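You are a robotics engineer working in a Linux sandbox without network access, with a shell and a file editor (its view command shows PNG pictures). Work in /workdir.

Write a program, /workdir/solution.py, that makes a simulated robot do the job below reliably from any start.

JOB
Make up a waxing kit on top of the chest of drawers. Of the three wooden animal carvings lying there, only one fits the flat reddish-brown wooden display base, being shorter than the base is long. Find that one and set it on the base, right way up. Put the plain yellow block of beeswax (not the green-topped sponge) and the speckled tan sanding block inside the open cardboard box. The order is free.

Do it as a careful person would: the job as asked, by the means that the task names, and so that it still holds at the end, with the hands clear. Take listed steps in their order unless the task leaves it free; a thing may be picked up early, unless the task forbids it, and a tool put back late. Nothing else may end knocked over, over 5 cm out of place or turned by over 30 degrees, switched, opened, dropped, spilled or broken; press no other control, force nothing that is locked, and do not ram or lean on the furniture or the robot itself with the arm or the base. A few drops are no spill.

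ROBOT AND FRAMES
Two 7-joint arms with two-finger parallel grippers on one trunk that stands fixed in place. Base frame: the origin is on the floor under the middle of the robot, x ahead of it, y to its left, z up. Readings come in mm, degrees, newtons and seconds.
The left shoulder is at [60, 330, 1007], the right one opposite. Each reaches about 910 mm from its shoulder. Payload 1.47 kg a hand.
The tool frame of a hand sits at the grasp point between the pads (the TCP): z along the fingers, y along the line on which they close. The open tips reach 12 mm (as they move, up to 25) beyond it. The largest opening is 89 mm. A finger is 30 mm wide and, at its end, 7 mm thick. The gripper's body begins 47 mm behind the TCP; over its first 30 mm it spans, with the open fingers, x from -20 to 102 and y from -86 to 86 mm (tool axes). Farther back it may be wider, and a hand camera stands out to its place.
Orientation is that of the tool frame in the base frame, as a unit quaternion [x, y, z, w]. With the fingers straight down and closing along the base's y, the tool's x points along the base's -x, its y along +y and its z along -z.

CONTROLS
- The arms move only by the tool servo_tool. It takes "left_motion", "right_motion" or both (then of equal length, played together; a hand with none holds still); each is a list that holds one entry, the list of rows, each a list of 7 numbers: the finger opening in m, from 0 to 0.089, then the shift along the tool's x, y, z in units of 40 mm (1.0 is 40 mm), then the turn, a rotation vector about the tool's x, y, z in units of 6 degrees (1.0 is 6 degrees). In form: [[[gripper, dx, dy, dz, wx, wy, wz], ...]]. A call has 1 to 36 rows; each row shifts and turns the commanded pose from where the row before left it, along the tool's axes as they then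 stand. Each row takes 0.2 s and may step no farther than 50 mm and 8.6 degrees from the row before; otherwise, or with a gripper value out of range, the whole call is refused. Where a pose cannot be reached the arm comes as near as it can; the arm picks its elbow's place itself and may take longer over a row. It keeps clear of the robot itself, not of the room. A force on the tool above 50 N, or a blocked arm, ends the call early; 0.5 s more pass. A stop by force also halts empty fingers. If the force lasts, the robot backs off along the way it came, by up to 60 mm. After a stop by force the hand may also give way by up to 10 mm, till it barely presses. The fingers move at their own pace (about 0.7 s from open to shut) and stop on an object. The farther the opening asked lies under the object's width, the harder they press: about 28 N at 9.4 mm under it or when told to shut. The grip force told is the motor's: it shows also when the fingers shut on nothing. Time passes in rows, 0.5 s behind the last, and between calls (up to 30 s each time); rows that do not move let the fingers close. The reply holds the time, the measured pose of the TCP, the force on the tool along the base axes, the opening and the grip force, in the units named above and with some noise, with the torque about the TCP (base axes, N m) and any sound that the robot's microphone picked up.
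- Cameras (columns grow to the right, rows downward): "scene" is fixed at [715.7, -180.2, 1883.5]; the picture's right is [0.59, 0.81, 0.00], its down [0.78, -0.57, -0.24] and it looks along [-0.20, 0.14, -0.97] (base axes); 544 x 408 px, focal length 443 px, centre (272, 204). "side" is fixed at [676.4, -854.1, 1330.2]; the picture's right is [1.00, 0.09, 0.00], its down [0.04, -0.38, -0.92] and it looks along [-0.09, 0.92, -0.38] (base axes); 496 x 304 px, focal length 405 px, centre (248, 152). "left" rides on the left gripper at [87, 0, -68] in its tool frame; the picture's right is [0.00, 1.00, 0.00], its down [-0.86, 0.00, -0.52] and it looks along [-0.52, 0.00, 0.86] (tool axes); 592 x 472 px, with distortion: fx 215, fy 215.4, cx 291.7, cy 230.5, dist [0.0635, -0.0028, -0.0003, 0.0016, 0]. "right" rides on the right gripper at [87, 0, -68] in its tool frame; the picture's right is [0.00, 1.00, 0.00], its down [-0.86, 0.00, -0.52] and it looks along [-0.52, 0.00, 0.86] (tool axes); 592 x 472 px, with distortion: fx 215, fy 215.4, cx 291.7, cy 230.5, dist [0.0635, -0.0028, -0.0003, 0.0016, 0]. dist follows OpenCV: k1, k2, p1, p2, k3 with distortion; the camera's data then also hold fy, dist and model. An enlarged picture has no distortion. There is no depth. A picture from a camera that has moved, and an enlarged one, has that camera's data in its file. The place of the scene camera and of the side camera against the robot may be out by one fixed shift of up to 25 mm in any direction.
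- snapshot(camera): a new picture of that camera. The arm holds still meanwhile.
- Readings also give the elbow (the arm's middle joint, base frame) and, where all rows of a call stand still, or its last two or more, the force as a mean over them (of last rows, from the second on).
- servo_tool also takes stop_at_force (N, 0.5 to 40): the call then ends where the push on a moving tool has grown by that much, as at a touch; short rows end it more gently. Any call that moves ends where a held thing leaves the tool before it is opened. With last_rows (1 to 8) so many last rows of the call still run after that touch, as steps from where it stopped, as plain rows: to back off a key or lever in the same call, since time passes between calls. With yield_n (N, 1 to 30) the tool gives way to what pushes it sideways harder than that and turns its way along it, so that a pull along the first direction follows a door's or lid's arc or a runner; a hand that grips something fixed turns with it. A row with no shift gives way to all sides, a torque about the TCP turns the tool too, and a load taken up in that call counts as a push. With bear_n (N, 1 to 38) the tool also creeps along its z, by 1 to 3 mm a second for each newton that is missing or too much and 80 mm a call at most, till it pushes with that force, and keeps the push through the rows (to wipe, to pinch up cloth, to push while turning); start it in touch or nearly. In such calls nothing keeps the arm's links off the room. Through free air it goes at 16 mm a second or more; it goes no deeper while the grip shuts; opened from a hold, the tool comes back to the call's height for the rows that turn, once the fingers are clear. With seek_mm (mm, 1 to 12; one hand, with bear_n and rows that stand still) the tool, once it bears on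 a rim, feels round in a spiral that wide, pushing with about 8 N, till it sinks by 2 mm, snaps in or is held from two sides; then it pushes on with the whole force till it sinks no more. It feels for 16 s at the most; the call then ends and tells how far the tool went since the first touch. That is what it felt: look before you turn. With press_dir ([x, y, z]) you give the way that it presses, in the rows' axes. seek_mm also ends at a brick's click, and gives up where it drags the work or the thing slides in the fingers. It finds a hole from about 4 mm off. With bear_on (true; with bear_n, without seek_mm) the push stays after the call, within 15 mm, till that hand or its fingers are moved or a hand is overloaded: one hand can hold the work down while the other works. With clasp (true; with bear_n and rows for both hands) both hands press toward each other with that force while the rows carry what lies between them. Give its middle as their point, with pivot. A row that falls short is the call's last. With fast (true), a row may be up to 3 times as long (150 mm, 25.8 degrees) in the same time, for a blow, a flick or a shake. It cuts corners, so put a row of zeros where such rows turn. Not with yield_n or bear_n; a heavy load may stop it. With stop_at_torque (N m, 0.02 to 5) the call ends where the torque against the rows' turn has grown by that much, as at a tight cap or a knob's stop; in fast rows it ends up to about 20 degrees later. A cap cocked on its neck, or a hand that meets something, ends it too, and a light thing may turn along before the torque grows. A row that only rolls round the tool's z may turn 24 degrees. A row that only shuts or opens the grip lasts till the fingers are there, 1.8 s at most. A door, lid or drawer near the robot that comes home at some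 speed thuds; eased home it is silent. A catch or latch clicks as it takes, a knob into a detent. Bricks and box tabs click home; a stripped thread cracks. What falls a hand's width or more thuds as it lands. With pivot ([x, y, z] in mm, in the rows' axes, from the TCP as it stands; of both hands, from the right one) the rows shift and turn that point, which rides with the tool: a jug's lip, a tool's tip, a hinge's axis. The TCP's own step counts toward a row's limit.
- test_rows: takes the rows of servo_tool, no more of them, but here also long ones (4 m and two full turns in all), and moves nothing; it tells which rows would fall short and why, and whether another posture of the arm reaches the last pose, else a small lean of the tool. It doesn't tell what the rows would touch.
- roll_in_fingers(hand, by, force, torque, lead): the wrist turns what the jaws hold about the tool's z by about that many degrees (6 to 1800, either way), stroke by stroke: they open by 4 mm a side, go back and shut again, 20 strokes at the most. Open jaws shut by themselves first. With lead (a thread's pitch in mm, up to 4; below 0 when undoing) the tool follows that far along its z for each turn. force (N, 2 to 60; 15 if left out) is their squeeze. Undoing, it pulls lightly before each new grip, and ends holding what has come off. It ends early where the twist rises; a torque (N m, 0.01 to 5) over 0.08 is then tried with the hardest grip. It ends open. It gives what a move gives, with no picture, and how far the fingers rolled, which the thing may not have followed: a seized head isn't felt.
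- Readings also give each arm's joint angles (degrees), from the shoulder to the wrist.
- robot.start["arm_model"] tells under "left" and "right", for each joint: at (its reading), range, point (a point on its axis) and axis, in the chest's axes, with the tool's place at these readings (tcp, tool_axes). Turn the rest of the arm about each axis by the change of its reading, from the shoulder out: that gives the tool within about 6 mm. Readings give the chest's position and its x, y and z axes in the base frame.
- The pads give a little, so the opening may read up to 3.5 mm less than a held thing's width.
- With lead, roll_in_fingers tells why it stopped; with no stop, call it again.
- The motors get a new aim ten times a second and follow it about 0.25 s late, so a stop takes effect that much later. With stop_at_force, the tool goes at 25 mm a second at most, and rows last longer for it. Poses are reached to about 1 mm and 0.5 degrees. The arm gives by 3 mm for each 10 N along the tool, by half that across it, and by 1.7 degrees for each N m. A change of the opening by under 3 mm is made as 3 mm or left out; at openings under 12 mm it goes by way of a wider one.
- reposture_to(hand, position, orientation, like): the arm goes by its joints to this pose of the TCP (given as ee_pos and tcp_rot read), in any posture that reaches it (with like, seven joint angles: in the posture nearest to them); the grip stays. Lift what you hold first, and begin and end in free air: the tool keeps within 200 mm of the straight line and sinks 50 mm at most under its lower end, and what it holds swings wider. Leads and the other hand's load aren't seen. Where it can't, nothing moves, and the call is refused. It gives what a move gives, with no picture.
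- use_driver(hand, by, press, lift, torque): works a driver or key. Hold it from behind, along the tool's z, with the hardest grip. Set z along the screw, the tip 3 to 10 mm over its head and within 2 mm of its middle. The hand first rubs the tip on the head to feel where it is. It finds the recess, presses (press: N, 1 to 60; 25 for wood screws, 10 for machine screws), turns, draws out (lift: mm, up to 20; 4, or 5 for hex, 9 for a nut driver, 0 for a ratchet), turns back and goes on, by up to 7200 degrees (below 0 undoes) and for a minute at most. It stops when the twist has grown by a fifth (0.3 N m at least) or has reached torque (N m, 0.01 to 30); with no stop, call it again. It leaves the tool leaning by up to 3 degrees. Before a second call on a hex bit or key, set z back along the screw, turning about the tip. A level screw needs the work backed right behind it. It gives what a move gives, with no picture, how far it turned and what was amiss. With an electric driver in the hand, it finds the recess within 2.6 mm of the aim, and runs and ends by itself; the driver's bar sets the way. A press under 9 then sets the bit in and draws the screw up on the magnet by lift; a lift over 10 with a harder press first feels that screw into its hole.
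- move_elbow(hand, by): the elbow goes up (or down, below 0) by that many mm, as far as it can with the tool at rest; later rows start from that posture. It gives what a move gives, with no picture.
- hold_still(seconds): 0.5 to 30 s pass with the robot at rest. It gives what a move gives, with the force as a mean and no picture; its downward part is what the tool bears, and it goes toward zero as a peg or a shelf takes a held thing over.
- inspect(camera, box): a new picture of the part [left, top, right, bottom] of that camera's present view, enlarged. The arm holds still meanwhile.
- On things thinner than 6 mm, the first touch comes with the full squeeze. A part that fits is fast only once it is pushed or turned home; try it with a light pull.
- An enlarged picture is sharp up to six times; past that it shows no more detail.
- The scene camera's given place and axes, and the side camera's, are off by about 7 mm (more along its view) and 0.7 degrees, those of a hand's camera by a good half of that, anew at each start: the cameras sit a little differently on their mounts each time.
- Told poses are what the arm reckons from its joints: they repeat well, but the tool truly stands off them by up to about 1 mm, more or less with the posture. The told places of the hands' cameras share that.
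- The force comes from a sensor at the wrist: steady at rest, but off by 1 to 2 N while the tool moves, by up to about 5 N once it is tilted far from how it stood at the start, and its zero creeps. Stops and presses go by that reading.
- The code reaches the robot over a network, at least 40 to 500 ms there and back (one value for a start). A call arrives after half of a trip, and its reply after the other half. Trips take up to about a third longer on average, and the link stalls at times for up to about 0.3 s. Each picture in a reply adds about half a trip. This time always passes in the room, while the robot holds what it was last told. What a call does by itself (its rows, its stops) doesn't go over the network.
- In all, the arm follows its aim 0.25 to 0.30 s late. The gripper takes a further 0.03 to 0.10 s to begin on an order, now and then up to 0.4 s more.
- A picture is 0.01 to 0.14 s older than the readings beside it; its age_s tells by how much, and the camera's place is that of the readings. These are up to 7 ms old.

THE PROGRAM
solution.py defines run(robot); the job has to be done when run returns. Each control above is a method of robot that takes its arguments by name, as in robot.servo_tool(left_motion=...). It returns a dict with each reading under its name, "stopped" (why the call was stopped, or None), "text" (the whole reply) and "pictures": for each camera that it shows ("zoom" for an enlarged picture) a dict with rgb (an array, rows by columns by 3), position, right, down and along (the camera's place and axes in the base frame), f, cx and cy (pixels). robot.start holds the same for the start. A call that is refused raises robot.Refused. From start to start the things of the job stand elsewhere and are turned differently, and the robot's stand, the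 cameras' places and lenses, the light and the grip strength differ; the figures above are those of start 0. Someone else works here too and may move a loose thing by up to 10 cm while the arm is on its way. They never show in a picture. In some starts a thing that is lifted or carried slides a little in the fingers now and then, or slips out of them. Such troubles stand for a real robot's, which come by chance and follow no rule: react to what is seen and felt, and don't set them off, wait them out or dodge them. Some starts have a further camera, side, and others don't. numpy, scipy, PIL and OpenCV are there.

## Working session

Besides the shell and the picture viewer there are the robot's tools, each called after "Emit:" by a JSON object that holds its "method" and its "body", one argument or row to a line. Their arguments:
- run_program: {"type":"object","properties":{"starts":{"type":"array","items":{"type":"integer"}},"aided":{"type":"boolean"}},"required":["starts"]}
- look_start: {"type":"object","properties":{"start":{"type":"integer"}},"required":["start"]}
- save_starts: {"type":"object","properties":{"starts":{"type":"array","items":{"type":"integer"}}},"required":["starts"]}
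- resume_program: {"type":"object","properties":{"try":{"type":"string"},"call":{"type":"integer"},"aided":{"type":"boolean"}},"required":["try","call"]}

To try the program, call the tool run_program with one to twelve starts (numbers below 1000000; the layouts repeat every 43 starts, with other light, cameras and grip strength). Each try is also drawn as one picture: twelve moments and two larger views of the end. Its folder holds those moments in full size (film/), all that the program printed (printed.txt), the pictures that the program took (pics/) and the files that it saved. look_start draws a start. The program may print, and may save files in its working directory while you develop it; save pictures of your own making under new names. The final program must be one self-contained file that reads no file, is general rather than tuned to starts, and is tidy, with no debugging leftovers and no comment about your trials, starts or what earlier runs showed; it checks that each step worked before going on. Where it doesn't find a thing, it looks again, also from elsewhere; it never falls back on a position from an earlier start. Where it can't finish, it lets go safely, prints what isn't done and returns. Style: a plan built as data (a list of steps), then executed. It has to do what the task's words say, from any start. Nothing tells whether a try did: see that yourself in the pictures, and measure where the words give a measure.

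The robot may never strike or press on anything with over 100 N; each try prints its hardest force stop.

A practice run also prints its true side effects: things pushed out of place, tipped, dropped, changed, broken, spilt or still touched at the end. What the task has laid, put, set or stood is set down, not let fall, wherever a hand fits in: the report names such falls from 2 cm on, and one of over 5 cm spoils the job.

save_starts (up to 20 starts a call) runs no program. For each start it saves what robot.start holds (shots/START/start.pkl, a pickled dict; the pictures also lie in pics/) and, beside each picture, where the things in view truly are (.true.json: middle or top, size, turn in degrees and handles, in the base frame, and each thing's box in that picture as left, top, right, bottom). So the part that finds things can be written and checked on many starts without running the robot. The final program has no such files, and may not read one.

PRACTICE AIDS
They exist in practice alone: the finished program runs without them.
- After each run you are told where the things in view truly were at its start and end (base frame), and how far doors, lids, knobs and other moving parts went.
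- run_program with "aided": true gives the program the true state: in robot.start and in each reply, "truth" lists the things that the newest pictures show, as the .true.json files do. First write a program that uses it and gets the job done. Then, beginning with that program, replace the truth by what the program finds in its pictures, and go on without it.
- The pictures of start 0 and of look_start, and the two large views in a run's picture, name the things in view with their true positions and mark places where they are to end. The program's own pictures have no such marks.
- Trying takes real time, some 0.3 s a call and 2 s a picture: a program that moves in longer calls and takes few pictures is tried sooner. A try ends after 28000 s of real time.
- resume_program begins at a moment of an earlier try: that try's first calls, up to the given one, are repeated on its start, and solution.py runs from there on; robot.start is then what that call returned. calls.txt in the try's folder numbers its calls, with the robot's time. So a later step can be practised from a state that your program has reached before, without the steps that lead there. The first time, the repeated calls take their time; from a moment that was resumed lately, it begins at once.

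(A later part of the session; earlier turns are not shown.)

```bash
cd /workdir/dev; cat src/a_geom.py src/b_see.py
```

```text
"""Make up a waxing kit on the chest of drawers.

The carving that fits goes on the display base; the beeswax and the sanding block go on the
floor of the box. Where the box stands too far off for a hand to reach down into it, it is
drawn nearer by a flap and slid back to its place afterwards.

Lengths are in mm and angles in degrees. A pose is a 4 x 4 matrix in the base frame.
"""
from dataclasses import dataclass, field, replace
from functools import lru_cache, partial
from itertools import combinations, permutations, product
from typing import Callable

import cv2
import numpy as np
from scipy import ndimage, sparse
from scipy.sparse.csgraph import dijkstra
from scipy.spatial.transform import Rotation

TOP = 860.0                                    # height of the chest's top
SIZES = {'box': (216, 126, 74), 'labels': (110, 70, 1), 'base': (120, 85, 20),
         'wax': (80, 50, 25), 'sand': (110, 62, 30)}
CARVING_HEIGHT = 24.0
OBSTACLE_HEIGHT = 48.0
BLOCKS = ('sand', 'wax')
WORDS = {'wax': 'beeswax', 'sand': 'sanding block', 'base': 'display base', 'box': 'box', 'carving': 'short carving'}
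CARD = 3.0                                     # thickness of the box's walls, floor and flaps
FLAPS = [(110, 77, 59, 63), (65, 82, 103.5, 61)] * 2   # hinge's distance and height, half width, length
FLAP_LEAN = 11.0                               # how far an open flap leans outward, give or take 3
SHOULDERS = {'left': np.array([60.0, 330.0, 1007.0]), 'right': np.array([60.0, -330.0, 1007.0])}
STRAIGHT_AHEAD = np.array([700.0, 0.0])        # where to look first if the fixed camera does not show the top
OPEN = 88.8                                    # widest opening of the fingers
FREE_HEIGHT = TOP + 225                        # a hand this high is clear of everything on the top
STANDOFF = 60.0                                # straight run along the fingers before a grasp
TRIES, ROUNDS = 10, 2                          # for each step, and for the plan as a whole
FINGERS_DOWN = np.diag([1.0, -1.0, -1.0, 1.0])


class Trouble(Exception):
    """A step did not go as planned."""


class Slip(Trouble):
    """The load has left the fingers."""


# ---------------------------------------------------------------- poses and solids

def pose(x=0.0, y=0.0, z=0.0, yaw=0.0, pitch=0.0, roll=0.0):
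    """A pose from a place and angles; arrays of them give an array of poses."""
    values = np.stack(np.broadcast_arrays(x, y, z, yaw, pitch, roll), -1).astype(float)
    flat = values.reshape(-1, 6)
    out = np.tile(np.eye(4), (len(flat), 1, 1))
    out[:, :3, :3] = Rotation.from_euler('ZYX', flat[:, 3:], degrees=True).as_matrix()
    out[:, :3, 3] = flat[:, :3]
    return out.reshape(values.shape[:-1] + (4, 4))


def hand_pose(x, y, z, yaw, tilt, roll=0.0):
    """Fingers down with the camera's side toward yaw; tilt leans the fingertips that way."""
    return pose(x, y, z, yaw, -tilt, roll) @ FINGERS_DOWN


def apply(frame, points):
    return np.asarray(points, float) @ np.swapaxes(frame[..., :3, :3], -1, -2) + frame[..., None, :3, 3]


def wrap(angle, period=360.0):
    return (angle + period / 2) % period - period / 2


def bearing(vector):
    return np.degrees(np.arctan2(vector[..., 1], vector[..., 0]))


def yaw_of(frame):
    return bearing(frame[..., :3, 0])


def apart(a, b):
    """Distance and angle between two poses."""
    turn = Rotation.from_matrix(a[:3, :3].T @ b[:3, :3]).magnitude()
    return np.linalg.norm(a[:3, 3] - b[:3, 3]), np.degrees(turn)


def between(a, b, step, turn):
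    """Evenly spaced poses after a up to b, at most step and turn apart."""
    distance, angle = apart(a, b)
    count = max(1, int(np.ceil(max(distance / step, angle / turn))))
    share = np.arange(1, count + 1)[:, None] / count
    axis = Rotation.from_matrix(a[:3, :3].T @ b[:3, :3]).as_rotvec()
    out = np.tile(np.eye(4), (count, 1, 1))
    out[:, :3, :3] = a[:3, :3] @ Rotation.from_rotvec(axis * share).as_matrix()
    out[:, :3, 3] = a[:3, 3] + (b[:3, 3] - a[:3, 3]) * share
    return out


def backed_off(tool, by=STANDOFF):
    return tool @ pose(z=-by)


def poised(tool):
    """The pose from which a load is lowered: back along the fingers, and only a little higher."""
    return backed_off(tool, 32 / -tool[2, 2])


def corners(half):
    return np.array(list(product((-1, 1), repeat=len(half)))) * np.asarray(half, float)


def grid(*axes):
    """All combinations of the values on the axes, as one flat array for each axis."""
    return [axis.ravel() for axis in np.meshgrid(*axes, indexing='ij')]


def spaced(reach, step):
    return np.arange(-(reach // step), reach // step + 1) * step


def dotted(line, step):
    """Points along a broken line."""
    line = np.asarray(line, float)
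    return np.concatenate([np.linspace(a, b, int(np.linalg.norm(b - a) / step) + 2)
                           for a, b in zip(line, line[1:])])


@lru_cache(None)
def edge_lines(half):
    points, ahead = [], []
    for a, b in combinations(corners(half), 2):
        length = np.linalg.norm(b - a)
        if np.count_nonzero(b - a) == 1 and length > 12:
            on_edge = a + (b - a) / length * np.linspace(4, length - 4, int(length / 6))[:, None]
            points.append(on_edge)
            ahead.append(on_edge + (b - a) / length)
    return np.array([np.concatenate(points), np.concatenate(ahead)])


def clearance(points, solids):
    """Least distance from the points to the solids, each a pose and three half sizes."""
    points = points.reshape(-1, 3)
    least = np.inf
    for frame, half in solids:
        out = np.abs((points - frame[:3, 3]) @ frame[:3, :3]) - half
        least = min(least, (np.linalg.norm(np.maximum(out, 0), axis=1) + np.minimum(out.max(1), 0)).min())
    return least


def gap(a, size_a, b, size_b):
    """Gap between two rectangles on the top (below 0: overlap); a and b may be arrays of poses."""
    offset = b[..., :2, 3] - a[..., :2, 3]
    sides = [frame[..., :2, k] * size[k] / 2 for frame, size in ((a, size_a), (b, size_b)) for k in (0, 1)]
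    widest = -np.inf
    for axis in (frame[..., :2, k] for frame in (a, b) for k in (0, 1)):
        span = sum(np.abs((side * axis).sum(-1)) for side in sides)
        widest = np.maximum(widest, np.abs((offset * axis).sum(-1)) - span)
    return widest


@dataclass
class Thing:
    """Something on the top. Its pose is at the middle of its foot, x along its length."""
    name: str
    at: np.ndarray
    size: tuple
    leans: np.ndarray = field(default_factory=lambda: np.full(4, FLAP_LEAN))   # of a box's flaps
    waist: float = 0.0                         # width of a carving's body
    grip_at: float = 0.0                       # where along a carving its body is widest
    shape: np.ndarray = None                   # a carving's outline, in its own frame
    doubt: float = np.inf                      # how far off its pose may be

    @property
    def xy(self):
        return self.at[:2, 3]

    def holds(self, other, inset=0.0):
        """Whether the middle of another thing lies over this one, at least inset from its edges."""
        return gap(self.at, self.size, other.at, (0, 0)) < -inset

    def flap(self, k):
        """Pose of a flap's hinge in the box's frame: x outward, z up along the flap."""
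        return pose(yaw=90 * k) @ pose(FLAPS[k][0], 0, FLAPS[k][1], pitch=self.leans[k])

    def solids(self):
        half = np.array(self.size) / 2
        if self.name != 'box':
            return [(self.at @ pose(z=half[2]), half)]
        parts = []
        for k, (_, _, width, length) in enumerate(FLAPS):
            wall = pose(yaw=90 * k) @ pose(half[k % 2] - CARD / 2, 0, half[2])
            parts += [(wall, (CARD / 2, half[1 - k % 2], half[2])),
                      (self.flap(k) @ pose(z=length / 2), (CARD / 2, width, length / 2))]
        return [(self.at @ part, np.array(half)) for part, half in parts]

    def outline(self):
        """Points along the edges of its foot, in its own frame."""
        ring = corners(np.array(self.size[:2]) / 2)[[0, 1, 3, 2, 0]]
        return dotted(np.c_[ring, np.zeros(5)], 8)

    def foot(self, at):
        """The corners of its foot at these poses."""
        return apply(at, np.c_[corners(np.array(self.size[:2]) / 2), np.zeros(4)])

    def parts(self):
        """The corners of its convex parts."""
        whole = apply(self.at @ pose(z=self.size[2] / 2), corners(np.array(self.size) / 2))
        return [whole] + [apply(frame, corners(half)) for frame, half in self.solids()[1:]]

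    def hull(self):
        """Points that span it closely: a carving's outline, else its corners."""
        return self.parts()[0] if self.shape is None else apply(self.at, self.shape)

    def rims(self, outward):
        """Matching points round its foot and round its upper edge, set outward by so much."""
        foot, upper = [], []
        for k in range(4):
            along = np.linspace(-0.85, 0.85, 9 if k % 2 else 6) * self.size[1 - k % 2] / 2
            edge = np.c_[np.full_like(along, outward), along, 0 * along]
            side = pose(yaw=90 * k) @ pose(x=self.size[k % 2] / 2)
            foot.append(apply(side, edge))
            upper.append(apply(self.flap(k) @ pose(z=FLAPS[k][3]) if self.name == 'box'
                               else side @ pose(z=self.size[2]), edge))
        return np.array([np.concatenate(foot), np.concatenate(upper)])

    def edge_points(self):
        """Points on all its edges and, for each, a point a little farther along that edge."""
        lines = [apply(frame, edge_lines(tuple(half))) for frame, half in self.solids()]
        return np.concatenate(lines, axis=1)


# ---------------------------------------------------------------- the hand's shape and reach

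def fingertip(opening):
    """How far the fingertips reach beyond the TCP."""
    return np.sqrt(55 ** 2 - (opening / 2 - 9) ** 2) - 29.9


@lru_cache(None)
def hand_points(opening):
    """Points on the edges of fingers, knuckles, body, wrist, camera and plug, in the tool frame."""
    pad, tip = opening / 2, fingertip(opening)
    bend = np.arcsin((pad - 9) / 55) + np.radians(27)
    knuckle = (6.5, 35 + 56.4 * np.sin(bend), 56.4 * np.cos(bend) - 90.9)
    fourfold = [[(15, pad, tip), (15, pad + 7, tip), (15, pad + 7, tip - 9), (13, pad + 17, tip - 46)],
                [(7, pad + 15, tip - 12), (7, pad + 31, tip - 57), knuckle, (6.5, 45, -95)],
                [(25, 0, -48), (25, 40, -48), (38, 35, -155), (35, 35, -280)],
                [(20, 52, -60), (20, 52, -170)]]
    twofold = [[(76, 12, -82), (95, 12, -68), (110, 12, -88), (91, 12, -101), (37, 12, -125)],
               [(-32, 17, -86), (-56, 17, -86), (-56, 17, -123)]]
    points = [dotted(line, 7) * (x, y, 1) for line in fourfold for x in (1, -1) for y in (1, -1)]
    points += [dotted(line, 7) * (1, y, 1) for line in twofold for y in (1, 0, -1)]
    return np.concatenate(points)


def slack(hand, tool):
    """How much farther the arm could stretch at these poses; below 0 they are out of reach."""
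    axis = tool[..., :3, 2]
    to_shoulder = SHOULDERS[hand] - (tool[..., :3, 3] - 247 * axis)
    along = (to_shoulder * axis).sum(-1)
    across = np.linalg.norm(to_shoulder - along[..., None] * axis, axis=-1)
    wrist_room = (150 - np.abs(wrist_turn(hand, tool))) * 3
    return np.minimum(649 - np.hypot(along, across - 76), wrist_room)


def outward(hand, xy):
    return bearing(xy - SHOULDERS[hand][:2])


def wrist_turn(hand, tool):
    return wrap(yaw_of(tool) - outward(hand, tool[..., :2, 3]))


def nearer_hand(xy):
    return min(SHOULDERS, key=lambda hand: np.linalg.norm(xy - SHOULDERS[hand][:2]))


def within_reach(hand, tool, spare=15.0):
    """The pose, leaned outward and then drawn in as far as the arm needs to reach it."""
    tool, way = tool.copy(), pose(yaw=outward(hand, tool[:2, 3]))
    lean = (way @ pose(pitch=-2) @ way.T)[:3, :3]
    for _ in range(60):
        if slack(hand, tool) > spare:
            break
        if tool[:3, 2] @ way[:3, 0] < 0.7:
            tool[:3, :3] = lean @ tool[:3, :3]
        else:
            tool[:3, 3] -= 5 * way[:3, 0]
    return tool


def posture(model, chest, tool):
    """Joint angles for a pose, with the elbow up and the arm as little twisted as can be."""
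    rest, limits = np.array(model['at']), np.array(model['range'])
    origins, axes = np.array(model['point']) + chest, np.array(model['axis'], float)
    axes /= np.linalg.norm(axes, axis=1, keepdims=True)
    tool_at_rest = np.eye(4)
    tool_at_rest[:3, :3], tool_at_rest[:3, 3] = np.array(model['tool_axes']).T, model['tcp'] + chest
    heading = bearing(backed_off(tool, 200)[:3, 3] - origins[0])
    sense = np.sign(axes[0, 2])
    plain = np.array([sense * heading, 30, 0, 80, 0, 60, -sense * wrap(yaw_of(tool) - heading)])
    joints = plain.copy()
    for _ in range(60):
        chain, links = np.eye(4), []
        for origin, axis, angle in zip(origins, axes, np.radians(joints - rest)):
            links.append((apply(chain, [origin])[0], chain[:3, :3] @ axis))
            turn = np.eye(4)
            turn[:3, :3] = Rotation.from_rotvec(axis * angle).as_matrix()
            turn[:3, 3] = origin - turn[:3, :3] @ origin
            chain = chain @ turn
        now = chain @ tool_at_rest
        error = np.r_[tool[:3, 3] - now[:3, 3], 200 * Rotation.from_matrix(tool[:3, :3] @ now[:3, :3].T).as_rotvec()]
        jacobian = np.array([np.r_[np.cross(axis, now[:3, 3] - origin), 200 * axis] for origin, axis in links]).T
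        inverse = jacobian.T @ np.linalg.inv(jacobian @ jacobian.T + 50 * np.eye(6))
        untwist = np.radians(plain - joints) * (0, 0, 0.3, 0, 0.1, 0, 0)
        change = np.degrees(inverse @ (error - jacobian @ untwist) + untwist)
        joints = np.clip(joints + change / max(1, np.abs(change).max() / 15), limits[:, 0] + 3, limits[:, 1] - 3)
    return joints


# ---------------------------------------------------------------- pictures

def undistorted(picture):
    """The picture as a pinhole camera would give it, and a mask of the part that holds data."""
    rgb = np.dstack([picture['rgb'], np.ones(picture['rgb'].shape[:2])]).astype(np.float32)
    if 'dist' in picture:
        f, cx, cy = picture['f'], picture['cx'], picture['cy']
        lens, pinhole = (np.array([[f, 0, cx], [0, fy, cy], [0, 0, 1]]) for fy in (picture['fy'], f))
        rgb = cv2.undistort(rgb, lens, np.array(picture['dist']), None, pinhole)
    return rgb[..., :3], rgb[..., 3] > 0.99


def project(picture, camera, points):
    local = (points - camera[:3, 3]) @ camera[:3, :3]
    pixels = local[..., :2] / np.maximum(local[..., 2:], 1) * picture['f'] + (picture['cx'], picture['cy'])
    return np.clip(pixels, -2e4, 2e4)


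def at_pixels(image, pixels):
    """The image's values at the nearest pixels; its border stands for all that lies beyond."""
    columns = np.clip(pixels[..., 0] + 0.5, 0, image.shape[1] - 1).astype(int)
    return image[np.clip(pixels[..., 1] + 0.5, 0, image.shape[0] - 1).astype(int), columns]
< truncated lines 342-375 >
...       values = values + change
    return values, found & (np.abs(miss - jacobian @ change) < 1.2)


def camera_mount(picture, opening):
    """The pose of a hand's camera in the tool frame, found from where it sees the fingers."""
    edges = [((-9, 0, 10.29), (9, 0, 10.29), 8), ((-14.15, 0, -19), (-14.15, 0, 6), 8),
             ((14, 2.6, 11.59), (14, 5.6, 11.59), 4), ((15.5, 7.47, 7), (15.5, 7.47, -2), 5),
             ((7, 14.81, -5), (7, 14.81, -19), 7)]
    points = np.concatenate([np.linspace(a, b, count) for a, b, count in edges]) + (0, opening / 2, 0)
    ahead = points + np.concatenate([np.tile(np.subtract(b, a) / 100, (count, 1)) for a, b, count in edges])
    points, ahead = np.r_[points, ahead * (1, -1, 1)], np.r_[ahead, points * (1, -1, 1)]
    nominal = pose(86.8, 0, -68, pitch=-31.13) @ pose(yaw=90)

    def mount(error):
        return pose(*error[:3]) @ nominal @ pose(0, 0, 0, *error[3:])

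    normal = normals(project(picture, nominal, points), project(picture, nominal, ahead))
    bright = cv2.GaussianBlur(undistorted(picture)[0].max(2), (0, 0), 0.6) + 10
    shifts = np.array(list(product(np.arange(-15, 15.1, 1.5), repeat=3)))
    pixels = project(picture, nominal, points - shifts[:, None])
    contrast = np.log(at_pixels(bright, pixels - 2.5 * normal) / at_pixels(bright, pixels + 2.5 * normal))
    shift = shifts[np.clip(-contrast, -0.7, 0.7).mean(1).argmax()]
    error, _ = align(-bright, lambda error: project(picture, mount(error), points), normal,
                     np.r_[shift, 0, 0, 0], (8, 8, 8, 0.25, 0.25, 0.25), (6, 4, 3, 2, 2), 6)
    return mount(error)


@dataclass
class Look:
    """How a thing stands out. Colours are log(R/G), log(G/B) and log(G), less those of the bare top."""
    edge: tuple                                # the mix of them that is higher on the thing than round it
    hue: tuple                                 # the bounds of the first less 0.45 of the second: steady in shade
    warmth: tuple                              # the bounds of the second
    palest: float = -np.inf                    # the least warmth of its palest tenth: white labels have less


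LOOKS = {'box': Look((0, 1, 0), (-0.28, -0.05), (0.18, 2)),
         'labels': Look((-0.8, 0.5, 0.3), (-0.42, -0.14), (-0.3, 0.22)),
         'base': Look((0.3, 0.8, 0), (-0.025, 0.2), (0.13, 0.55)),
         'wax': Look((0, 1, 0), (-0.9, -0.2), (0.2, 2), palest=0.1),
         'sand': Look((0, 1, 0.1), (-0.31, -0.025), (0.1, 0.42), palest=0.05)}
AGAINST_CARD = {'sand': (14, -6.3, 1), 'wax': (-7, 6, 1)}   # mixes that are higher by 1 on a block in the box
AGAINST_WOOD = (0, 9, 0)                       # and on a carving


class View:
    """A picture with its camera's pose, as colours relative to the bare top."""

    def __init__(self, picture, camera=None, hiding=()):
        if camera is None:
            camera = np.eye(4)
            camera[:3] = np.array([picture[key] for key in ('right', 'down', 'along', 'position')]).T
        self.picture, self.camera = picture, camera
        rgb, data = undistorted(picture)
        light = np.log(cv2.GaussianBlur(rgb, (0, 0), 0.9) + 4)
        colour = np.dstack([light[..., 0] - light[..., 1], light[..., 1] - light[..., 2], light[..., 1]])
        self.seen = ~grown(~np.pad(data[1:-1, 1:-1], 1), 3) & ~grown(self.cover(hiding), 5)
        smooth = cv2.GaussianBlur(colour, (0, 0), 2)
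        tint = smooth - np.percentile(smooth[data], 15, axis=0)
        wood = self.seen & (tint[..., 0] > 0.12) & (tint[..., 1] < 0.1 + 0.6 * tint[..., 0])
        bare = np.median(smooth[wood], 0) if wood.sum() > 500 else np.median(smooth[data], 0)
        self.colour, self.smooth = colour - bare, smooth - bare

    def pixels(self, points):
        return project(self.picture, self.camera, points)

    def on_level(self, pixels, height):
        """Where the rays through these pixels meet a level plane."""
        rays = (pixels - (self.picture['cx'], self.picture['cy'])) / self.picture['f']
        rays = np.c_[rays, np.ones(len(rays))] @ self.camera[:3, :3].T
        return self.camera[:2, 3] + rays[:, :2] * (height - self.camera[2, 3]) / np.minimum(rays[:, 2:], -0.05)

    def cover(self, parts, fine=1):
        """The mask of what these convex parts, each given by points, cover in the picture."""
        mask = np.zeros(np.multiply(self.picture['rgb'].shape[:2], fine), np.uint8)
        for points in parts:
            points = points[(points - self.camera[:3, 3]) @ self.camera[:3, 2] > 5]
            if len(points) > 2:
                hull = cv2.convexHull(np.round(self.pixels(points) * 8 * fine).astype(np.int32))
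                cv2.fillConvexPoly(mask, hull, 1, shift=3)
        return mask > 0

    def silhouette(self, *things):
        return self.cover(part for thing in things for part in thing.parts())

    def free_of(self, things):
        return self.seen & ~grown(self.silhouette(*things), 2)

    def shows(self, thing, free):
        """The share of a thing's foot that is in plain view."""
        return at_pixels(free, self.pixels(apply(thing.at, thing.outline()))).mean()

    def doubt(self, thing):
        """How far off a fit may be, which grows with the distance and with the slant of the view."""
        ray = self.camera[:3, 3] - thing.at[:3, 3] - (0, 0, 20)
        return np.linalg.norm(ray) ** 3 / ray[2] ** 2 / 150

    # -- the top

    def top_points(self):
        """The outlines of the large patches that have the top's colour, in the base frame."""
        bare = self.seen & (np.abs(self.smooth[..., 0]) < 0.08) & (np.abs(self.smooth[..., 1]) < 0.11)
        bare = grown(~grown(~bare, 3), 4)
        outlines = cv2.findContours(bare.astype(np.uint8), cv2.RETR_EXTERNAL, cv2.CHAIN_APPROX_SIMPLE)[0]
        areas = [cv2.contourArea(outline) for outline in outlines]
        large = [outline[:, 0] for outline, area in zip(outlines, areas) if area >= 0.12 * max(areas)]
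        return self.on_level(np.concatenate([np.zeros((0, 2)), *large]), TOP)

    # -- things of known shape

    @staticmethod
    def has_colour(name, colours, play=0.05):
        values = np.stack([colours[..., 0] - 0.45 * colours[..., 1], colours[..., 1]], -1)
        low, high = np.transpose([LOOKS[name].hue, LOOKS[name].warmth])
        return ((values + play > low) & (values - play < high)).all(-1)

    def search(self, model, places, free):
        """The few poses among the places at which a thing's rims best match the picture."""
        coarse = 1.7 if model.name == 'box' else 1.0
        image = np.where(free, self.colour @ np.float32(LOOKS[model.name].edge), np.nan)
        middles = self.pixels(np.c_[places, np.full(len(places), TOP + model.size[2])])
        places = places[self.has_colour(model.name, at_pixels(self.smooth, middles)) & at_pixels(free, middles)]
        rims = np.array([model.rims(-5 * coarse), model.rims(5 * coarse)])
        turns = np.arange(0, 180, 7.5 / coarse)
        scores = np.zeros((len(turns), len(places)))
        feet = np.c_[places, np.full(len(places), TOP)][:, None, None, None]
        for row, turn in zip(scores, turns):
            points = feet + rims @ pose(yaw=turn)[:3, :3].T
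            inside, outside = np.moveaxis(at_pixels(image, self.pixels(points)).min(2), 1, 0)
            contrast = np.clip((inside - outside) / 0.17, -0.3, 1)
            row[:] = np.nansum(contrast, 1) / np.maximum(np.isfinite(contrast).sum(1), 0.7 * contrast.shape[1])
        best = []
        while len(best) < 3 and scores.size and scores.max() > 0.35:
            turn, place = np.unravel_index(scores.argmax(), scores.shape)
            best.append(replace(model, at=pose(*places[place], TOP, turns[turn])))
            scores[:, np.linalg.norm(places - places[place], axis=1) < 20] = 0
        return best

    def refine(self, thing, free):
        """Fit a thing's silhouette to the picture. Returns it and the share of it that matches."""
        image = (self.colour @ np.float32(LOOKS[thing.name].edge)).astype(np.float32)
        scale = self.picture['f'] / np.linalg.norm(thing.at[:3, 3] + (0, 0, thing.size[2]) - self.camera[:3, 3])
        spread = (1, 30, 30, 20) + (3, 3, 3, 3) * (thing.name == 'box')   # blur (px), x, y, yaw, flaps

        def moved(change):
            return replace(thing, at=thing.at @ pose(*change[1:3], 0, change[3]),
                           leans=thing.leans + (change[4:] if len(change) > 4 else 0))

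        def rim_pixels(change):
            return self.pixels(moved(change).edge_points()[0][used]) + change[0] * normal[used]

        for reaches in ((np.clip(9 * scale, 4, 14), 4), (3, 2)):
            pixels, ahead = (self.pixels(points) for points in thing.edge_points())
            normal, covered = normals(pixels, ahead), self.cover(thing.parts(), fine=4)
            normal[at_pixels(covered, 4 * (pixels + 2 * normal))] *= -1
            inside, near, far = (at_pixels(covered, 4 * (pixels + by * normal)) for by in (-1, 0.5, 4))
            on_rim = inside & ~near & ~far
            used = on_rim & at_pixels(free, pixels + 3 * normal) & at_pixels(free, pixels - 3 * normal)
            if used.sum() < 0.3 * max(on_rim.sum(), 20):
                return thing, 0.0
            change, matched = align(image, rim_pixels, normal[used], np.zeros(len(spread)), spread, reaches, 0.035)
            thing = moved(change)
        return thing, matched.sum() / max(used.sum(), 0.6 * on_rim.sum()) * self.colour_fits(thing, free)

    def colour_fits(self, thing, free):
        """How well the upper face has the thing's colour, from 0 to 1."""
        face = self.smooth[self.cover([apply(thing.at, thing.rims(-4)[1])]) & free]
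        if (len(face) < 20 or self.has_colour(thing.name, face).mean() < 0.5
                or np.percentile(face[:, 1], 10) < LOOKS[thing.name].palest):
            return 0.0
        return 1.0 if self.has_colour(thing.name, np.median(face, 0), play=0) else 0.7

    def trace(self, outline, poses, mix, glints=1):
        """The pose at which a mix of colours falls off best all round an outline, and how well.

        Glints up to that many pixels wide are filled in beforehand.
        """
        outward = np.c_[normals(*(np.roll(outline[:, :2], by, 0) for by in (1, -1))), np.zeros(len(outline))]
        outward *= np.sign(((outline - outline.mean(0)) * outward).sum())
        image = np.where(self.seen, ndimage.grey_closing(self.colour @ np.float32(mix), glints), np.nan)
        inside, outside = (at_pixels(image, self.pixels(apply(poses, outline + by * outward))) for by in (-3, 2))
        fall = ndimage.uniform_filter1d(np.nan_to_num(inside - outside), 3, axis=1, mode='wrap')
        scores = np.clip(fall, -0.5, 1).mean(1)
        best = np.argmax(scores + 0.1 * np.clip(fall, 1, 3).mean(1))
        return poses[best], scores[best]

    # -- things of any shape

    def blobs(self, top, known):
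        """Masks of the patches on the top that are neither bare nor known things."""
        area = self.cover([apply(top.at, top.rims(25).reshape(-1, 3))]) & self.free_of(known)
        warm = self.colour[..., :2] @ np.float32((0.4, 0.8))
        bare = (area & (np.abs(self.colour[..., 0]) < 0.25) & ~grown(warm > 0.1, 3)).astype(np.float32)
        local = cv2.GaussianBlur(warm * bare, (0, 0), 10) / (cv2.GaussianBlur(bare, (0, 0), 10) + 0.02)
        wooden = (warm - np.minimum(local, 0) > 0.15) & (self.colour[..., 0] > -0.08)
        green = self.colour[..., 0] < -0.4
        mask = area & (wooden | green)
        labels, count = ndimage.label(ndimage.binary_fill_holes(~grown(~grown(mask, 2), 2)))
        sizes = np.bincount(labels.ravel())
        return [labels == k for k in range(1, count + 1) if sizes[k] > 60]

    def footprint(self, blob, height):
        outline = max(cv2.findContours(blob.astype(np.uint8), cv2.RETR_EXTERNAL, cv2.CHAIN_APPROX_NONE)[0], key=len)
        return self.on_level(outline[:, 0].astype(float), TOP + height)

    def as_obstacle(self, blob):
        """The blob as something to keep clear of, or None if it is a mere sliver."""
        outline = self.footprint(blob, 15)
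        thing = rectangle('obstacle', outline, OBSTACLE_HEIGHT)
        if cv2.contourArea(np.float32(outline)) < 14 * thing.size[0]:
            return None
        return replace(thing, size=tuple(np.add(thing.size, (10, 10, 0))))

    def as_carving(self, blob):
        """The blob as a wooden carving, measured along its axis of symmetry, or None."""
        outline = self.footprint(blob, CARVING_HEIGHT * 0.4)
        if np.median(self.colour[blob][:, 0]) < 0.04 or not 45 < np.ptp(outline, axis=0).max() < 200:
            return None
        centre, middle = outline.mean(0), 110
        plan = np.zeros((2 * middle + 1,) * 2, np.uint8)
        cv2.fillPoly(plan, [np.round(outline - centre + middle).astype(np.int32)], 1)
        depth = cv2.distanceTransform(plan, cv2.DIST_L2, 5)
        if depth.max() < 17:
            return None
        inner = np.argwhere(depth > 0.6 * depth.max())[:, ::-1]
        core, lengthwise = inner.mean(0), bearing(np.linalg.eigh(np.cov(inner.T))[1][:, 1])

        def symmetry(turn):
            warp = cv2.getRotationMatrix2D(tuple(core), turn, 1)
            warp[:, 2] += middle - core
            turned = cv2.warpAffine(plan, warp, plan.shape)
            return (turned & turned[::-1]).sum()

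        body = pose(*(centre + core - middle), TOP, max(lengthwise + spaced(40, 1.5), key=symmetry))
        local = apply(np.linalg.inv(body), np.c_[outline, np.full(len(outline), TOP)])
        if -local[:, 0].min() > local[:, 0].max():
            body, local = body @ pose(yaw=180), local * (-1, -1, 1)
        ahead = (local[:, 0].min() + local[:, 0].max()) / 2
        size = (np.ptp(local[:, 0]), 2 * np.abs(local[:, 1]).max(), CARVING_HEIGHT)
        return Thing('carving', body @ pose(x=ahead), size, waist=2 * float(depth.max()), grip_at=-ahead,
                     shape=(local - (ahead, 0, -0.4 * CARVING_HEIGHT))[::max(1, len(local) // 50)])


def rectangle(name, points, height):
    """The smallest rectangular thing that holds the points."""
    centre, size, turn = cv2.minAreaRect(np.float32(points))
    return Thing(name, pose(*centre, TOP, turn + 90 * (size[0] < size[1])), (max(size), min(size), height))


def hand_parts(tool, opening):
    """The fingers and the body of a hand as convex parts, for hiding them in its camera's picture."""
    pad, tip = opening / 2, fingertip(opening)
    finger = [(x, pad + y, tip + z) for x in (-15, 15) for y, z in ((0, 0), (8, 0), (0, -40), (16, -12), (19, -48))]
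    knuckle = [(x, y, z) for x in (-13, 13)
               for y, z in ((pad + 3, tip - 40), (pad + 20, tip - 30), (pad + 50, tip - 70), (5, -70))]
    body = [(x, y, z) for x, z in ((26, -47), (34, -85), (-25, -47)) for y in (-55, 55)]
    pairs = [np.multiply(part, (1, side, 1)) for part in (finger, knuckle) for side in (1, -1)]
    return [apply(tool, part) for part in (*pairs, body)]
```

```bash
cd /workdir/dev; cat src/b_world.py src/c_plan.py
```

```text
# ---------------------------------------------------------------- what lies where

class World:
    """The top and the things on it, as last seen."""

    def __init__(self, top=None, things=()):
        self.top, self.things = top, dict(things)
        self.top_points = np.zeros((0, 2))
        self.fallen = set()                    # what has slipped from a hand and not been set down since

    def __getitem__(self, name):
        if name not in self.things:
            raise Trouble(f'the {WORDS[name]} was not found')
        return self.things[name]

    def present(self, *names):
        return [self.things[name] for name in names if name in self.things]

    def others(self, *names):
        return [thing for name, thing in self.things.items() if name not in names]

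    def overhang(self, thing, at):
        """How far a thing at these poses sticks out over each of the top's four edges."""
        points = apply(np.linalg.inv(self.top.at), thing.foot(at))[..., :2]
        return (np.concatenate([points, -points], -1) - np.tile(self.top.size[:2], 2) / 2).max(-2)

    def carries(self, name, other, inset=0.0):
        pair = self.present(name, other)
        return len(pair) == 2 and pair[0].holds(pair[1], inset)

    def in_box(self, name):
        return name in BLOCKS and self.carries('box', name)

    def sure_of(self, name):
        """Whether a thing has been seen since a hand last let go of it."""
        return name in self.things and np.isfinite(self[name].doubt)

    def packed(self, name):
        return self.in_box(name) and self.sure_of(name)

    def mounted(self):
        return self.carries('base', 'carving', inset=26) and self.sure_of('carving') and 'carving' not in self.fallen

    def missing(self):
        return [name for name in WORDS if name not in self.things]

    def loose_blocks(self):
        return [block.name for block in self.present(*BLOCKS) if not self.in_box(block.name)]

    def note(self, thing):
        """Keep a thing's new pose, resting on what is under it; what it carries goes along."""
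        riders = {'box': BLOCKS, 'base': ('carving',)}.get(thing.name, ())
        for rider in self.present(*riders):
            if self.carries(thing.name, rider.name):
                self.things[rider.name] = replace(rider, at=thing.at @ np.linalg.inv(self[thing.name].at) @ rider.at)
        self.things[thing.name] = thing
        on_base = thing.name == 'carving' and self.carries('base', 'carving')
        height = SIZES['base'][2] if on_base else CARD if self.in_box(thing.name) else 0
        self.things[thing.name] = replace(thing, at=pose(*thing.xy, TOP + height, yaw_of(thing.at)))

    def taken(self, thing):
        """Whether another thing is known to stand at this thing's place. Anything may lie on the labels."""
        others = self.others(thing.name, 'labels')
        if thing.name == 'labels':
            return any(np.linalg.norm(thing.xy - other.xy) < 25 for other in others)
        return thing.name != 'box' and any(other.holds(thing) or thing.holds(other) for other in others
                                           if {thing.name, other.name} != {'base', 'carving'})

    # -- learning from pictures

    def extend_top(self, view):
        self.top_points = np.r_[self.top_points, view.top_points()]
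        if len(self.top_points):
            self.top = rectangle('top', self.top_points, 0)

    def vantage(self, along, depth):
        """A place over the top, in quarters of its length and depth from its middle, and the way across it."""
        if self.top is None:
            raise Trouble('the chest of drawers was not found')
        across = self.top.at[:2, 1] * np.sign(self.top.at[:2, 1] @ self.top.xy)
        offset = along * self.top.size[0] * across[::-1] * (-1, 1) + depth * self.top.size[1] * across
        return self.top.xy + offset / 4, bearing(across)

    def take_in(self, views, sought=(), held=None):
        """Bring the things up to date with some views. Returns the names of those that were seen."""
        seen = set()
        rounds = [(('box',), self.fits_on_top), (BLOCKS, self.fits_in_box),
                  (('labels', 'base', *BLOCKS), self.fits_on_top), (('carving',), self.fits_of_carving)]
        for names, fits_of in rounds:
            fits = [(replace(thing, doubt=view.doubt(thing)), score) for view in views
                    for name in names if name != held and name not in seen
                    for thing, score in fits_of(view, name, name in sought)]
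            for thing, _ in sorted(fits, key=lambda fit: fit[0].doubt / 60 - fit[1]):
                if thing.name not in seen and (fits_of == self.fits_in_box or not self.taken(thing)):
                    seen.add(thing.name)
                    self.update(thing, thing.name in sought)
        return seen

    def update(self, thing, sought):
        """Go by a new fit, unless an earlier and better one agrees with it."""
        for known in self.present(thing.name):
            if thing.name != 'carving' and abs(wrap(yaw_of(thing.at) - yaw_of(known.at))) > 90:
                thing = replace(thing, at=thing.at @ pose(yaw=180), leans=np.roll(thing.leans, 2))
            if not sought and thing.doubt > known.doubt and not moved(known, thing):
                return
        self.note(thing)

    def fits_on_top(self, view, name, sought):
        """Fits of a thing of known shape, where it was and, if need be, anywhere else in view."""
        free = view.free_of([] if name == 'box' else self.present('box'))
        fits, known = [], self.things.get(name)
        if known:
            if not sought and (view.doubt(known) > 7 or view.shows(known, free) < 0.7):
                return []
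            fits = [fit for fit in [view.refine(known, free)] if fit[1] > (0.5 if sought else 0.7)]
            if not sought and (fits or name not in BLOCKS):
                return fits
        along, across = (spaced(side / 2 + 15, 5) for side in self.top.size[:2])
        places = apply(self.top.at, np.transpose(grid(along, across, [0])))[:, :2]
        places = places[np.linalg.norm(places - view.camera[:2, 3], axis=1) < 1.3 * (view.camera[2, 3] - TOP)]
        length, width, height = SIZES[name]
        stances = [(SIZES[name], 0.7)]
        if name in BLOCKS:                     # a block may also stand on its side or on its end
            stances += [((length, height, width), 0.85), ((width, height, length), 0.85)]
        for size, least in stances:
            found = [view.refine(guess, free) for guess in view.search(Thing(name, pose(), size), places, free)]
            fits += [fit for fit in found if fit[1] > least]
            if fits or not sought:
                break
        return fits

    def fits_in_box(self, view, name, sought):
        """The fit of a block on the box's floor or on the other block, if the camera looks in."""
        if 'box' not in self.things or view.doubt(self['box']) > 3.5:
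            return []
        box, block = self['box'], Thing(name, pose(), SIZES[name])
        along, across, turn = grid(spaced(81, 3), spaced(36, 3), np.arange(0, 180, 5))
        poses = pose(along, across, CARD, turn)
        poses = poses[(np.abs(block.foot(poses)[..., :2]) < np.array(box.size[:2]) / 2 + 3).all((1, 2))]
        for height in (0, 27) if sought else (0,):
            at, score = view.trace(block.rims(0)[1], box.at @ pose(z=height) @ poses, AGAINST_CARD[name])
            if score > (0.6 if sought else 0.75):
                return [(replace(block, at=at), score)]
        return []

    def fits_of_carving(self, view, name, sought):
        """Carvings that are clearly shorter than the base; failing that, the known one's outline."""
        known = self.things.get(name)
        if known and not sought:
            return []
        fits, around = [], self.present('box', 'base', *BLOCKS)
        for blob in view.blobs(self.top, around):
            carving = view.as_carving(blob)
            if carving and max(carving.size[:2]) < SIZES['base'][0] - 15 and self.top.holds(carving):
                closer = view.doubt(carving) < (known.doubt * known.holds(carving) if self.sure_of(name) else 7)
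                alike = known and np.allclose((*carving.size, carving.waist), (*known.size, known.waist), atol=16)
                if alike or closer and view.free_of(around)[grown(blob, 2)].all():
                    fits.append((carving, 1.0))
        if fits or not known:
            return fits

        def traced(at, reach, step, turns):
            x, y, yaw = grid(spaced(reach, step), spaced(reach, step), turns)
            return view.trace(known.shape, at @ pose(x, y, 0, yaw), AGAINST_WOOD, glints=4)

        for guess, least in ((known.at, 0.54), (traced(known.at, 108, 6, spaced(180, 12))[0], 0.62)):
            at, score = traced(guess, 18, 1.5, np.r_[spaced(18, 2), 180 + spaced(18, 2)])
            if score > least:
                fits.append((replace(known, at=at), score))
        return fits

    def map_all(self, views):
        """Find the things of the job, and take whatever else stands on the top as obstacles."""
        self.things = {name: thing for name, thing in self.things.items() if thing.name != 'obstacle'}
        self.take_in(views, self.missing())
        found = []
        for view in views:
            for blob in view.blobs(self.top, self.others('labels')):
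                thing = view.as_obstacle(blob)
                if thing and self.top.holds(thing, inset=10):
                    whole = view.seen[grown(blob, 2)].all()
                    found.append(replace(thing, doubt=view.doubt(thing) * (1 if whole else 3)))
        for count, thing in enumerate(sorted(found, key=lambda thing: thing.doubt)):
            if not any(other.holds(thing, inset=-8) or thing.holds(other) for other in self.others()):
                self.things[count] = thing


def moved(before, after):
    """Whether two sightings of a thing differ by more than they may be off."""
    distance, angle = apart(before.at, after.at)
    return max(distance, angle) > 6 + min(before.doubt + after.doubt, 12)


# ---------------------------------------------------------------- planning

@dataclass
class Grasp:
    """A hand's pose in the frame of the thing it takes, and the thing's width between the pads."""
    hand: str
    tool: np.ndarray
    width: float
    opening: float


@dataclass
class Packing:
    """How a block goes into the box. The knuckles are wider than the box, so it goes in askew."""
    tilt: float
    grip_at: float
    way: list                                  # along, across, height above the floor, turn


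PACKING = {'sand': Packing(15, 20, [(-25, 0, 95, 25), (-25, 0, 55, 25), (-40, 0, 48, 40), (-40, 0, 0, 40)]),
           'wax': Packing(20, 14, [(46, 0, 95, 47), (46, 0, 55, 47), (57, 4, 45, 47), (57, 4, 0, 47)])}
SIDES = list(product((0, 180), (1, -1)))       # the box may be filled from either end, askew either way
HAND_ROOM = (pose(x=25), (170, 190))           # what the hand takes up round a block, clear of the box
BOX_ROOM = (250, 165)                          # the box with its flaps


def take_across(hand, thing, turn, tilt, grip_at, depth, roll=0.0, spare=18.0):
    """The grasp whose fingertips end depth under the top of a thing, closing across it."""
    width = thing.waist or thing.size[1 - turn // 90 % 2]
    tips = pose(yaw=turn) @ hand_pose(grip_at, 0, thing.size[2] - depth, 0, tilt, roll)
    return Grasp(hand, backed_off(tips, fingertip(width)), width, min(OPEN, width + spare))


def carving_grasp(hand, carving, turn, tilt, skew):
    """Across the body, behind the limbs, with the pads' lowest corner just above the top.

    The pads are centred on the body's widest point, some way up; a dome held off it is squeezed out.
    """
    lean = np.radians(tilt)
    ahead, depth = 15 * np.cos(lean) - 7.5 / np.tan(2 * lean), carving.size[2] - 3 - 15 * np.sin(lean)
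    grasp = take_across(hand, carving, turn + skew, tilt, ahead, depth, spare=16)
    return replace(grasp, tool=pose(x=carving.grip_at - 1.5 - 0.3 * abs(skew)) @ grasp.tool)


def packing_grasp(hand, block, turn=0):
    how = PACKING[block.name]
    return take_across(hand, block, turn, how.tilt, min(how.grip_at, block.size[0] / 5), 13)


def way_in(way, end, sense):
    """The poses of a block on its way into the box, in the box's frame."""
    along, across, height, turn = np.array(way, float).T
    return pose(yaw=end) @ pose(along, sense * across, height + CARD, sense * turn)


class Planner(World):
    """The moves that are possible among the things."""

    def without(self, *names):
        return Planner(self.top, {name: thing for name, thing in self.things.items() if name not in names})

    def solids(self):
        return [solid for thing in self.others('labels') for solid in thing.solids()]

    def has_room(self, grasp, at, margin=4.0):
        """Whether the open hand can come down, and then straight on, to this grasp at that pose."""
        tools = backed_off(at @ grasp.tool, np.array([0, 0.5, 1]) * STANDOFF)
        lowest = apply(tools[0], hand_points(grasp.width))[:, 2].min()
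        if slack(grasp.hand, tools).min() < 2 * margin or lowest < TOP + 1.5:
            return False
        tools = np.concatenate([tools, pose(z=np.array([30, 60])) @ tools[-1]])
        return clearance(apply(tools, hand_points(grasp.opening)), self.solids()) > margin

    def route(self, hand, start, goal, points):
        """The lowest way from start to goal that keeps these points of hand and load clear."""
        solids, lowest = self.solids(), max(start[2, 3], goal[2, 3])
        for height in np.arange(lowest, max(lowest + 1, FREE_HEIGHT + 90), 15):
            ends = [pose(z=height - end[2, 3]) @ end for end in (start, goal)]
            if abs(wrist_turn(hand, start) - wrist_turn(hand, goal)) > 120:
                middle = (start[:2, 3] + goal[:2, 3]) / 2
                ends.insert(1, hand_pose(*middle, height, outward(hand, middle), 20))
            ends = [within_reach(hand, end) for end in ends]
            tools = np.concatenate([ends[0][None]] + [between(a, b, 12, 6) for a, b in zip(ends, ends[1:])])
            swept = apply(tools, points)
            if min(clearance(swept, solids), swept[..., 2].min() - TOP - 10) > 14:
                break
        return ends + [goal]

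    # -- the carving

    def mounting(self, tries):
        """A grasp on the carving and a pose for it on the base, lengthwise if the arm can.

        The more tries there have been, the more the hand is leaned.
        """
        carving, base = self['carving'], self['base']
        round_base = self.without('carving', 'base')
        round_carving = round_base if base.holds(carving) else self.without('carving')
        hands = sorted(SHOULDERS, key=lambda hand: hand != nearer_hand(base.xy))
        tilts = np.roll((25, 35, 45, 52), -(tries // 2))
        for skews in ((0,), (10, -10), (18, -18), (26, -26)):
            grasps = [carving_grasp(hand, carving, turn, tilt, skew)
                      for hand, tilt, turn, skew in product(hands, tilts, (0, 180), skews)]
            grasps = [grasp for grasp in grasps if round_carving.has_room(grasp, carving.at)]
            for askew, grasp, end, sense in product((0, 12, 25, 90, 40, 75, 55), grasps, (0, 180), (1, -1)):
                place = base.at @ pose(z=base.size[2], yaw=end + sense * askew)
                if (max(abs(wrist_turn(grasp.hand, at @ grasp.tool)) for at in (place, carving.at)) < 110
                        and round_base.has_room(grasp, place, margin=6)):
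                    return grasp, place
        raise Trouble('there is no room for the hand to move the carving')

    # -- the blocks

    def fillings(self):
        """The ways to fill the box: for each loose block, its poses on the way in.

        The second block goes beside the first or, where that leaves no room, on top of it.
        """
        loose = self.loose_blocks()
        plain = [{name: way_in(PACKING[name].way, *side) for name in loose} for side in SIDES]
        inside = [self[name] for name in BLOCKS if self.in_box(name)]
        if not inside or not loose:
            return plain
        name, lies = loose[0], np.linalg.inv(self['box'].at) @ inside[0].at
        for room in (4, 0):
            for aside in (0, 3, 6, 9):
                way = np.subtract(PACKING[name].way, np.outer((0, 0, 1, 1), (0, aside * (name == 'wax'), 0, 0)))
                ways = [way_in(way, *side) for side in SIDES]
                beside = [{name: way} for way in ways if gap(way[-1], self[name].size, lies, inside[0].size) > room]
                if beside:
                    return beside
        along, height = np.clip(lies[0, 3], -35, 35), inside[0].size[2]
        way = [(0.7 * along, 0, 95, 30), (0.7 * along, 0, 60, 30), (along, 0, 52, 40), (along, 0, height, 40)]
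        return [{name: way_in(np.multiply(way, (-1 if end else 1, 1, 1, 1)), end, sense)} for end, sense in SIDES]

    def packing_slack(self, hand, box_at, filling):
        """How much reach is to spare all along the ways in, with the box at these poses."""
        tools = [tool for name, way in filling.items() for tool in way @ packing_grasp(hand, self[name]).tool]
        return np.min([slack(hand, box_at @ tool) for tool in tools], axis=0)

    def grasp_to_pack(self, hand, name, margin):
        """The packing grasp on a block as it lies, or None."""
        block, around = self[name], self.without(name)
        grasps = sorted((packing_grasp(hand, block, turn) for turn in (0, 180)),
                        key=lambda grasp: abs(wrist_turn(hand, block.at @ grasp.tool)))
        return next((grasp for grasp in grasps if around.has_room(grasp, block.at, margin)), None)

    def packing(self, name, margin=3.0):
        """The grasp and the way in with which a block can be packed as things stand, or None."""
        for hand in sorted(SHOULDERS, key=lambda hand: hand != nearer_hand(self['box'].xy)):
            filling = max(self.fillings(), key=lambda filling: self.packing_slack(hand, self['box'].at, filling))
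            grasp = self.grasp_to_pack(hand, name, margin)
            if grasp and self.packing_slack(hand, self['box'].at, filling) > 2 * margin:
                return grasp, filling[name]
        return None

    def shifting(self, name, hand, box_way):
        """A grasp on a block and a free place from where that hand can pack it, off the box's way."""
        block, box = self[name], self['box']
        reach, side, turn = grid(np.arange(380, 760, 12), spaced(60, 1.5), spaced(90, 15))
        heading = np.radians(outward(hand, box_way[-1][:2, 3]) + side)
        x, y = SHOULDERS[hand][:2, None] + reach * np.array([np.cos(heading), np.sin(heading)])
        spots = pose(x, y, TOP, np.degrees(heading) + turn)
        spots = spots[self.overhang(block, spots).max(-1) < -8]
        free = slack(hand, spots @ packing_grasp(hand, block).tool) > 30
        for at in box_way[::2]:
            free &= gap(spots, block.size, at, box.size) > 30
        for at in (box.at, box_way[-1]):
            free &= gap(spots @ HAND_ROOM[0], HAND_ROOM[1], at, BOX_ROOM) > 5
        for other in self.others(name, 'box'):
            free &= gap(spots, np.add(block.size, (0, 50 * (other.name != 'labels'), 0)), other.at, other.size) > 12
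            if other.name in BLOCKS:
                free &= gap(spots, block.size, other.at, np.add(other.size, (0, 50, 0))) > 12
        spots = spots[free]
        cost = np.linalg.norm(spots[:, :2, 3] - block.xy, axis=1) + 2 * np.abs(wrist_turn(hand, spots))
        spots = spots[np.argsort(cost + 3 * np.maximum(0, 30 + self.overhang(block, spots).max(-1)))]
        around = self.without(name)
        for grasp, level in self.grasps_to_shift(name) if len(spots) else ():
            for spot in spots[slack(grasp.hand, spots @ level.tool) > 15][:12]:
                if around.has_room(level, spot):
                    return grasp, level, spot
        return None

    def grasps_to_shift(self, name):
        """Grasps on a block, plainest first, each with the level grasp that it leads to."""
        block, around = self[name], self.without(name)
        hands = sorted(SHOULDERS, key=lambda hand: hand != nearer_hand(block.xy))
        for roll, spare, turn, tilt, back, hand in product((0, 7, -7, 14, -14), (18, 9), (0, 180, 90, 270),
                                                           (15, 0, 30, 42), (0, 15), hands):
            depth = min(20, block.size[2] - 4 - 15 * np.sin(np.radians(tilt)) - 38 * abs(np.sin(np.radians(roll))))
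            grasp = take_across(hand, block, turn, tilt, -back, depth, roll, spare)
            if grasp.width < OPEN - 6 and around.has_room(grasp, block.at):
                level = take_across(hand, block, turn, tilt, -back, depth, 0, 10)
                for end in (0, 180):
                    yield grasp, replace(level, tool=pose(yaw=end) @ level.tool)

    # -- the box

    @staticmethod
    def pinches():
        """Grasps on the box's flaps. A flap takes on the fingers' lean, so that is always the same."""
        box = Thing('box', pose(), SIZES['box'])
        return [(k, Grasp(hand, box.flap(k) @ hand_pose(0, -sense * back, 53, 90 * sense, tilt), CARD, 32.0))
                for k, sense, tilt, hand in product(range(4), (1, -1), (25, 44), SHOULDERS)
                for back in ((0, 55) if k % 2 else (12,))]

    @staticmethod
    def pinch_slack(k, pinch, box_at):
        """The reach to spare for a pinch; flaps that face away, toward the wall, are left alone."""
        tools = box_at @ pinch.tool
        facing = wrap(yaw_of(box_at) + 90 * k - outward(pinch.hand, tools[..., :2, 3]))
        room = np.minimum(slack(pinch.hand, tools), slack(pinch.hand, backed_off(tools)))
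        return np.where((np.abs(facing) > 50) & (np.abs(wrist_turn(pinch.hand, tools)) < 115), room, -np.inf)

    def pinch_for(self, way):
        """The pinch that takes the box farthest along a way, and that part of the way."""
        choices = []
        for k, pinch in self.pinches():
            room = np.minimum.accumulate(self.pinch_slack(k, pinch, way))
            length = int((room > 8).sum())
            if length > 1:
                choices.append((length + min(room[length - 1], 60) / 100, pinch))
        if not choices:
            raise Trouble('no flap of the box can be reached')
        length, pinch = max(choices, key=lambda choice: choice[0])
        return pinch, way[:int(length)]

    def box_ways(self, start_at):
        """The shortest ways on which the box can slide from a pose, on a grid of poses.

        Returns the poses, the cost of getting to each and a function that gives the way there.
        """
        box, step, axes = self['box'], 12.0, (spaced(30, 1), spaced(30, 1), spaced(6, 1))
        x, y, turn = grid(*axes)
        poses = pose(start_at[0, 3] + step * x, start_at[1, 3] + step * y, TOP, yaw_of(start_at) + 9 * turn)
        start = len(poses) // 2
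        usable = (self.overhang(box, poses) <= np.maximum(self.overhang(box, start_at) + 2, -12)).all(-1)
        tight = np.zeros(len(poses))
        for other in self.others('box', *filter(self.in_box, BLOCKS)):
            room = gap(poses, box.size, other.at, other.size)
            usable &= room >= min(room[start] - 1, 12)
            tight = np.maximum(tight, 1 - room / 35)
        usable[usable] = np.max([self.pinch_slack(k, pinch, poses[usable]) for k, pinch in self.pinches()], 0) > 14
        usable[start] = True
        index = np.where(usable, np.arange(len(poses)), -1).reshape([len(axis) for axis in axes])
        index, links = np.pad(index, 1, constant_values=-1), []
        for move in product((-1, 0, 1), repeat=3):
            there = np.roll(index, move, (0, 1, 2))
            both = (index >= 0) & (there >= 0)
            length = step * np.linalg.norm(np.multiply(move, (1, 1, 1.5)))
            links.append((index[both], there[both], length * (1 + 2 * tight[there[both]])))
        source, target, length = (np.concatenate(part) for part in zip(*links))
        graph = sparse.csr_matrix((length, (source, target)), shape=(len(poses),) * 2)
        cost, previous = dijkstra(graph, indices=start, return_predecessors=True)

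        def way_to(node):
            nodes = [node]
            while nodes[-1] != start:
                nodes.append(previous[nodes[-1]])
            return poses[nodes[::-1]]

        return poses, cost + 60 * tight, way_to

    def loading(self, loose):
        """Where to draw the box so that these blocks can be packed, or None if there is no such place.

        Returns the box's way there and the shiftings (name, grasp, level grasp, spot) needed beforehand.
        """
        plans = []
        for shifted in (names for count in range(len(loose) + 1) for names in combinations(loose, count)):
            poses, cost, way_to = self.without(*shifted).box_ways(self['box'].at)
            for hand in SHOULDERS:
                grasps = {name: self.without('box', *shifted).grasp_to_pack(hand, name, margin=6)
                          for name in loose if name not in shifted}
                if None in grasps.values():
                    continue
                nodes = np.flatnonzero(np.isfinite(cost))
                room = np.max([self.packing_slack(hand, poses[nodes], filling) for filling in self.fillings()], 0)
                nodes = nodes[room > 20]
                for name, grasp in grasps.items():
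                    turned = self[name].at @ pose(yaw=yaw_of(grasp.tool)) @ HAND_ROOM[0]
                    nodes = nodes[gap(poses[nodes], BOX_ROOM, turned, HAND_ROOM[1]) > 0]
                nodes = nodes[np.argsort(cost[nodes])]
                plans += [(cost[node] + 200 * len(shifted), hand, shifted, way_to(node))
                          for node in nodes[[k for k in (0, 10, 40, 150, 500) if k < len(nodes)]]]
        for _, hand, shifted, way in sorted(plans, key=lambda plan: plan[0]):
            for order in permutations(shifted):
                after, moves = self.without(), []
                for name in order:
                    move = after.shifting(name, hand, way)
                    if not move:
                        break
                    moves.append((name, *move))
                    after.note(replace(self[name], at=move[2]))
                else:
                    after.note(replace(self['box'], at=way[-1]))
                    if all(after.packing(name, margin=6) for name in loose):
                        return way, moves
        return None

    def way_home(self, home):
        """The way on which the box slides back."""
        box = self['box']
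        poses, cost, way_to = self.box_ways(home)
        miss = np.linalg.norm(poses[:, :2, 3] - box.xy, axis=1) + 2 * np.abs(wrap(yaw_of(poses) - yaw_of(box.at)))
        way = way_to(int(np.argmin(np.where(np.isfinite(cost), miss, np.inf))))[::-1]
        return np.concatenate([box.at[None], way[1:] if len(way) > 1 else way])
```

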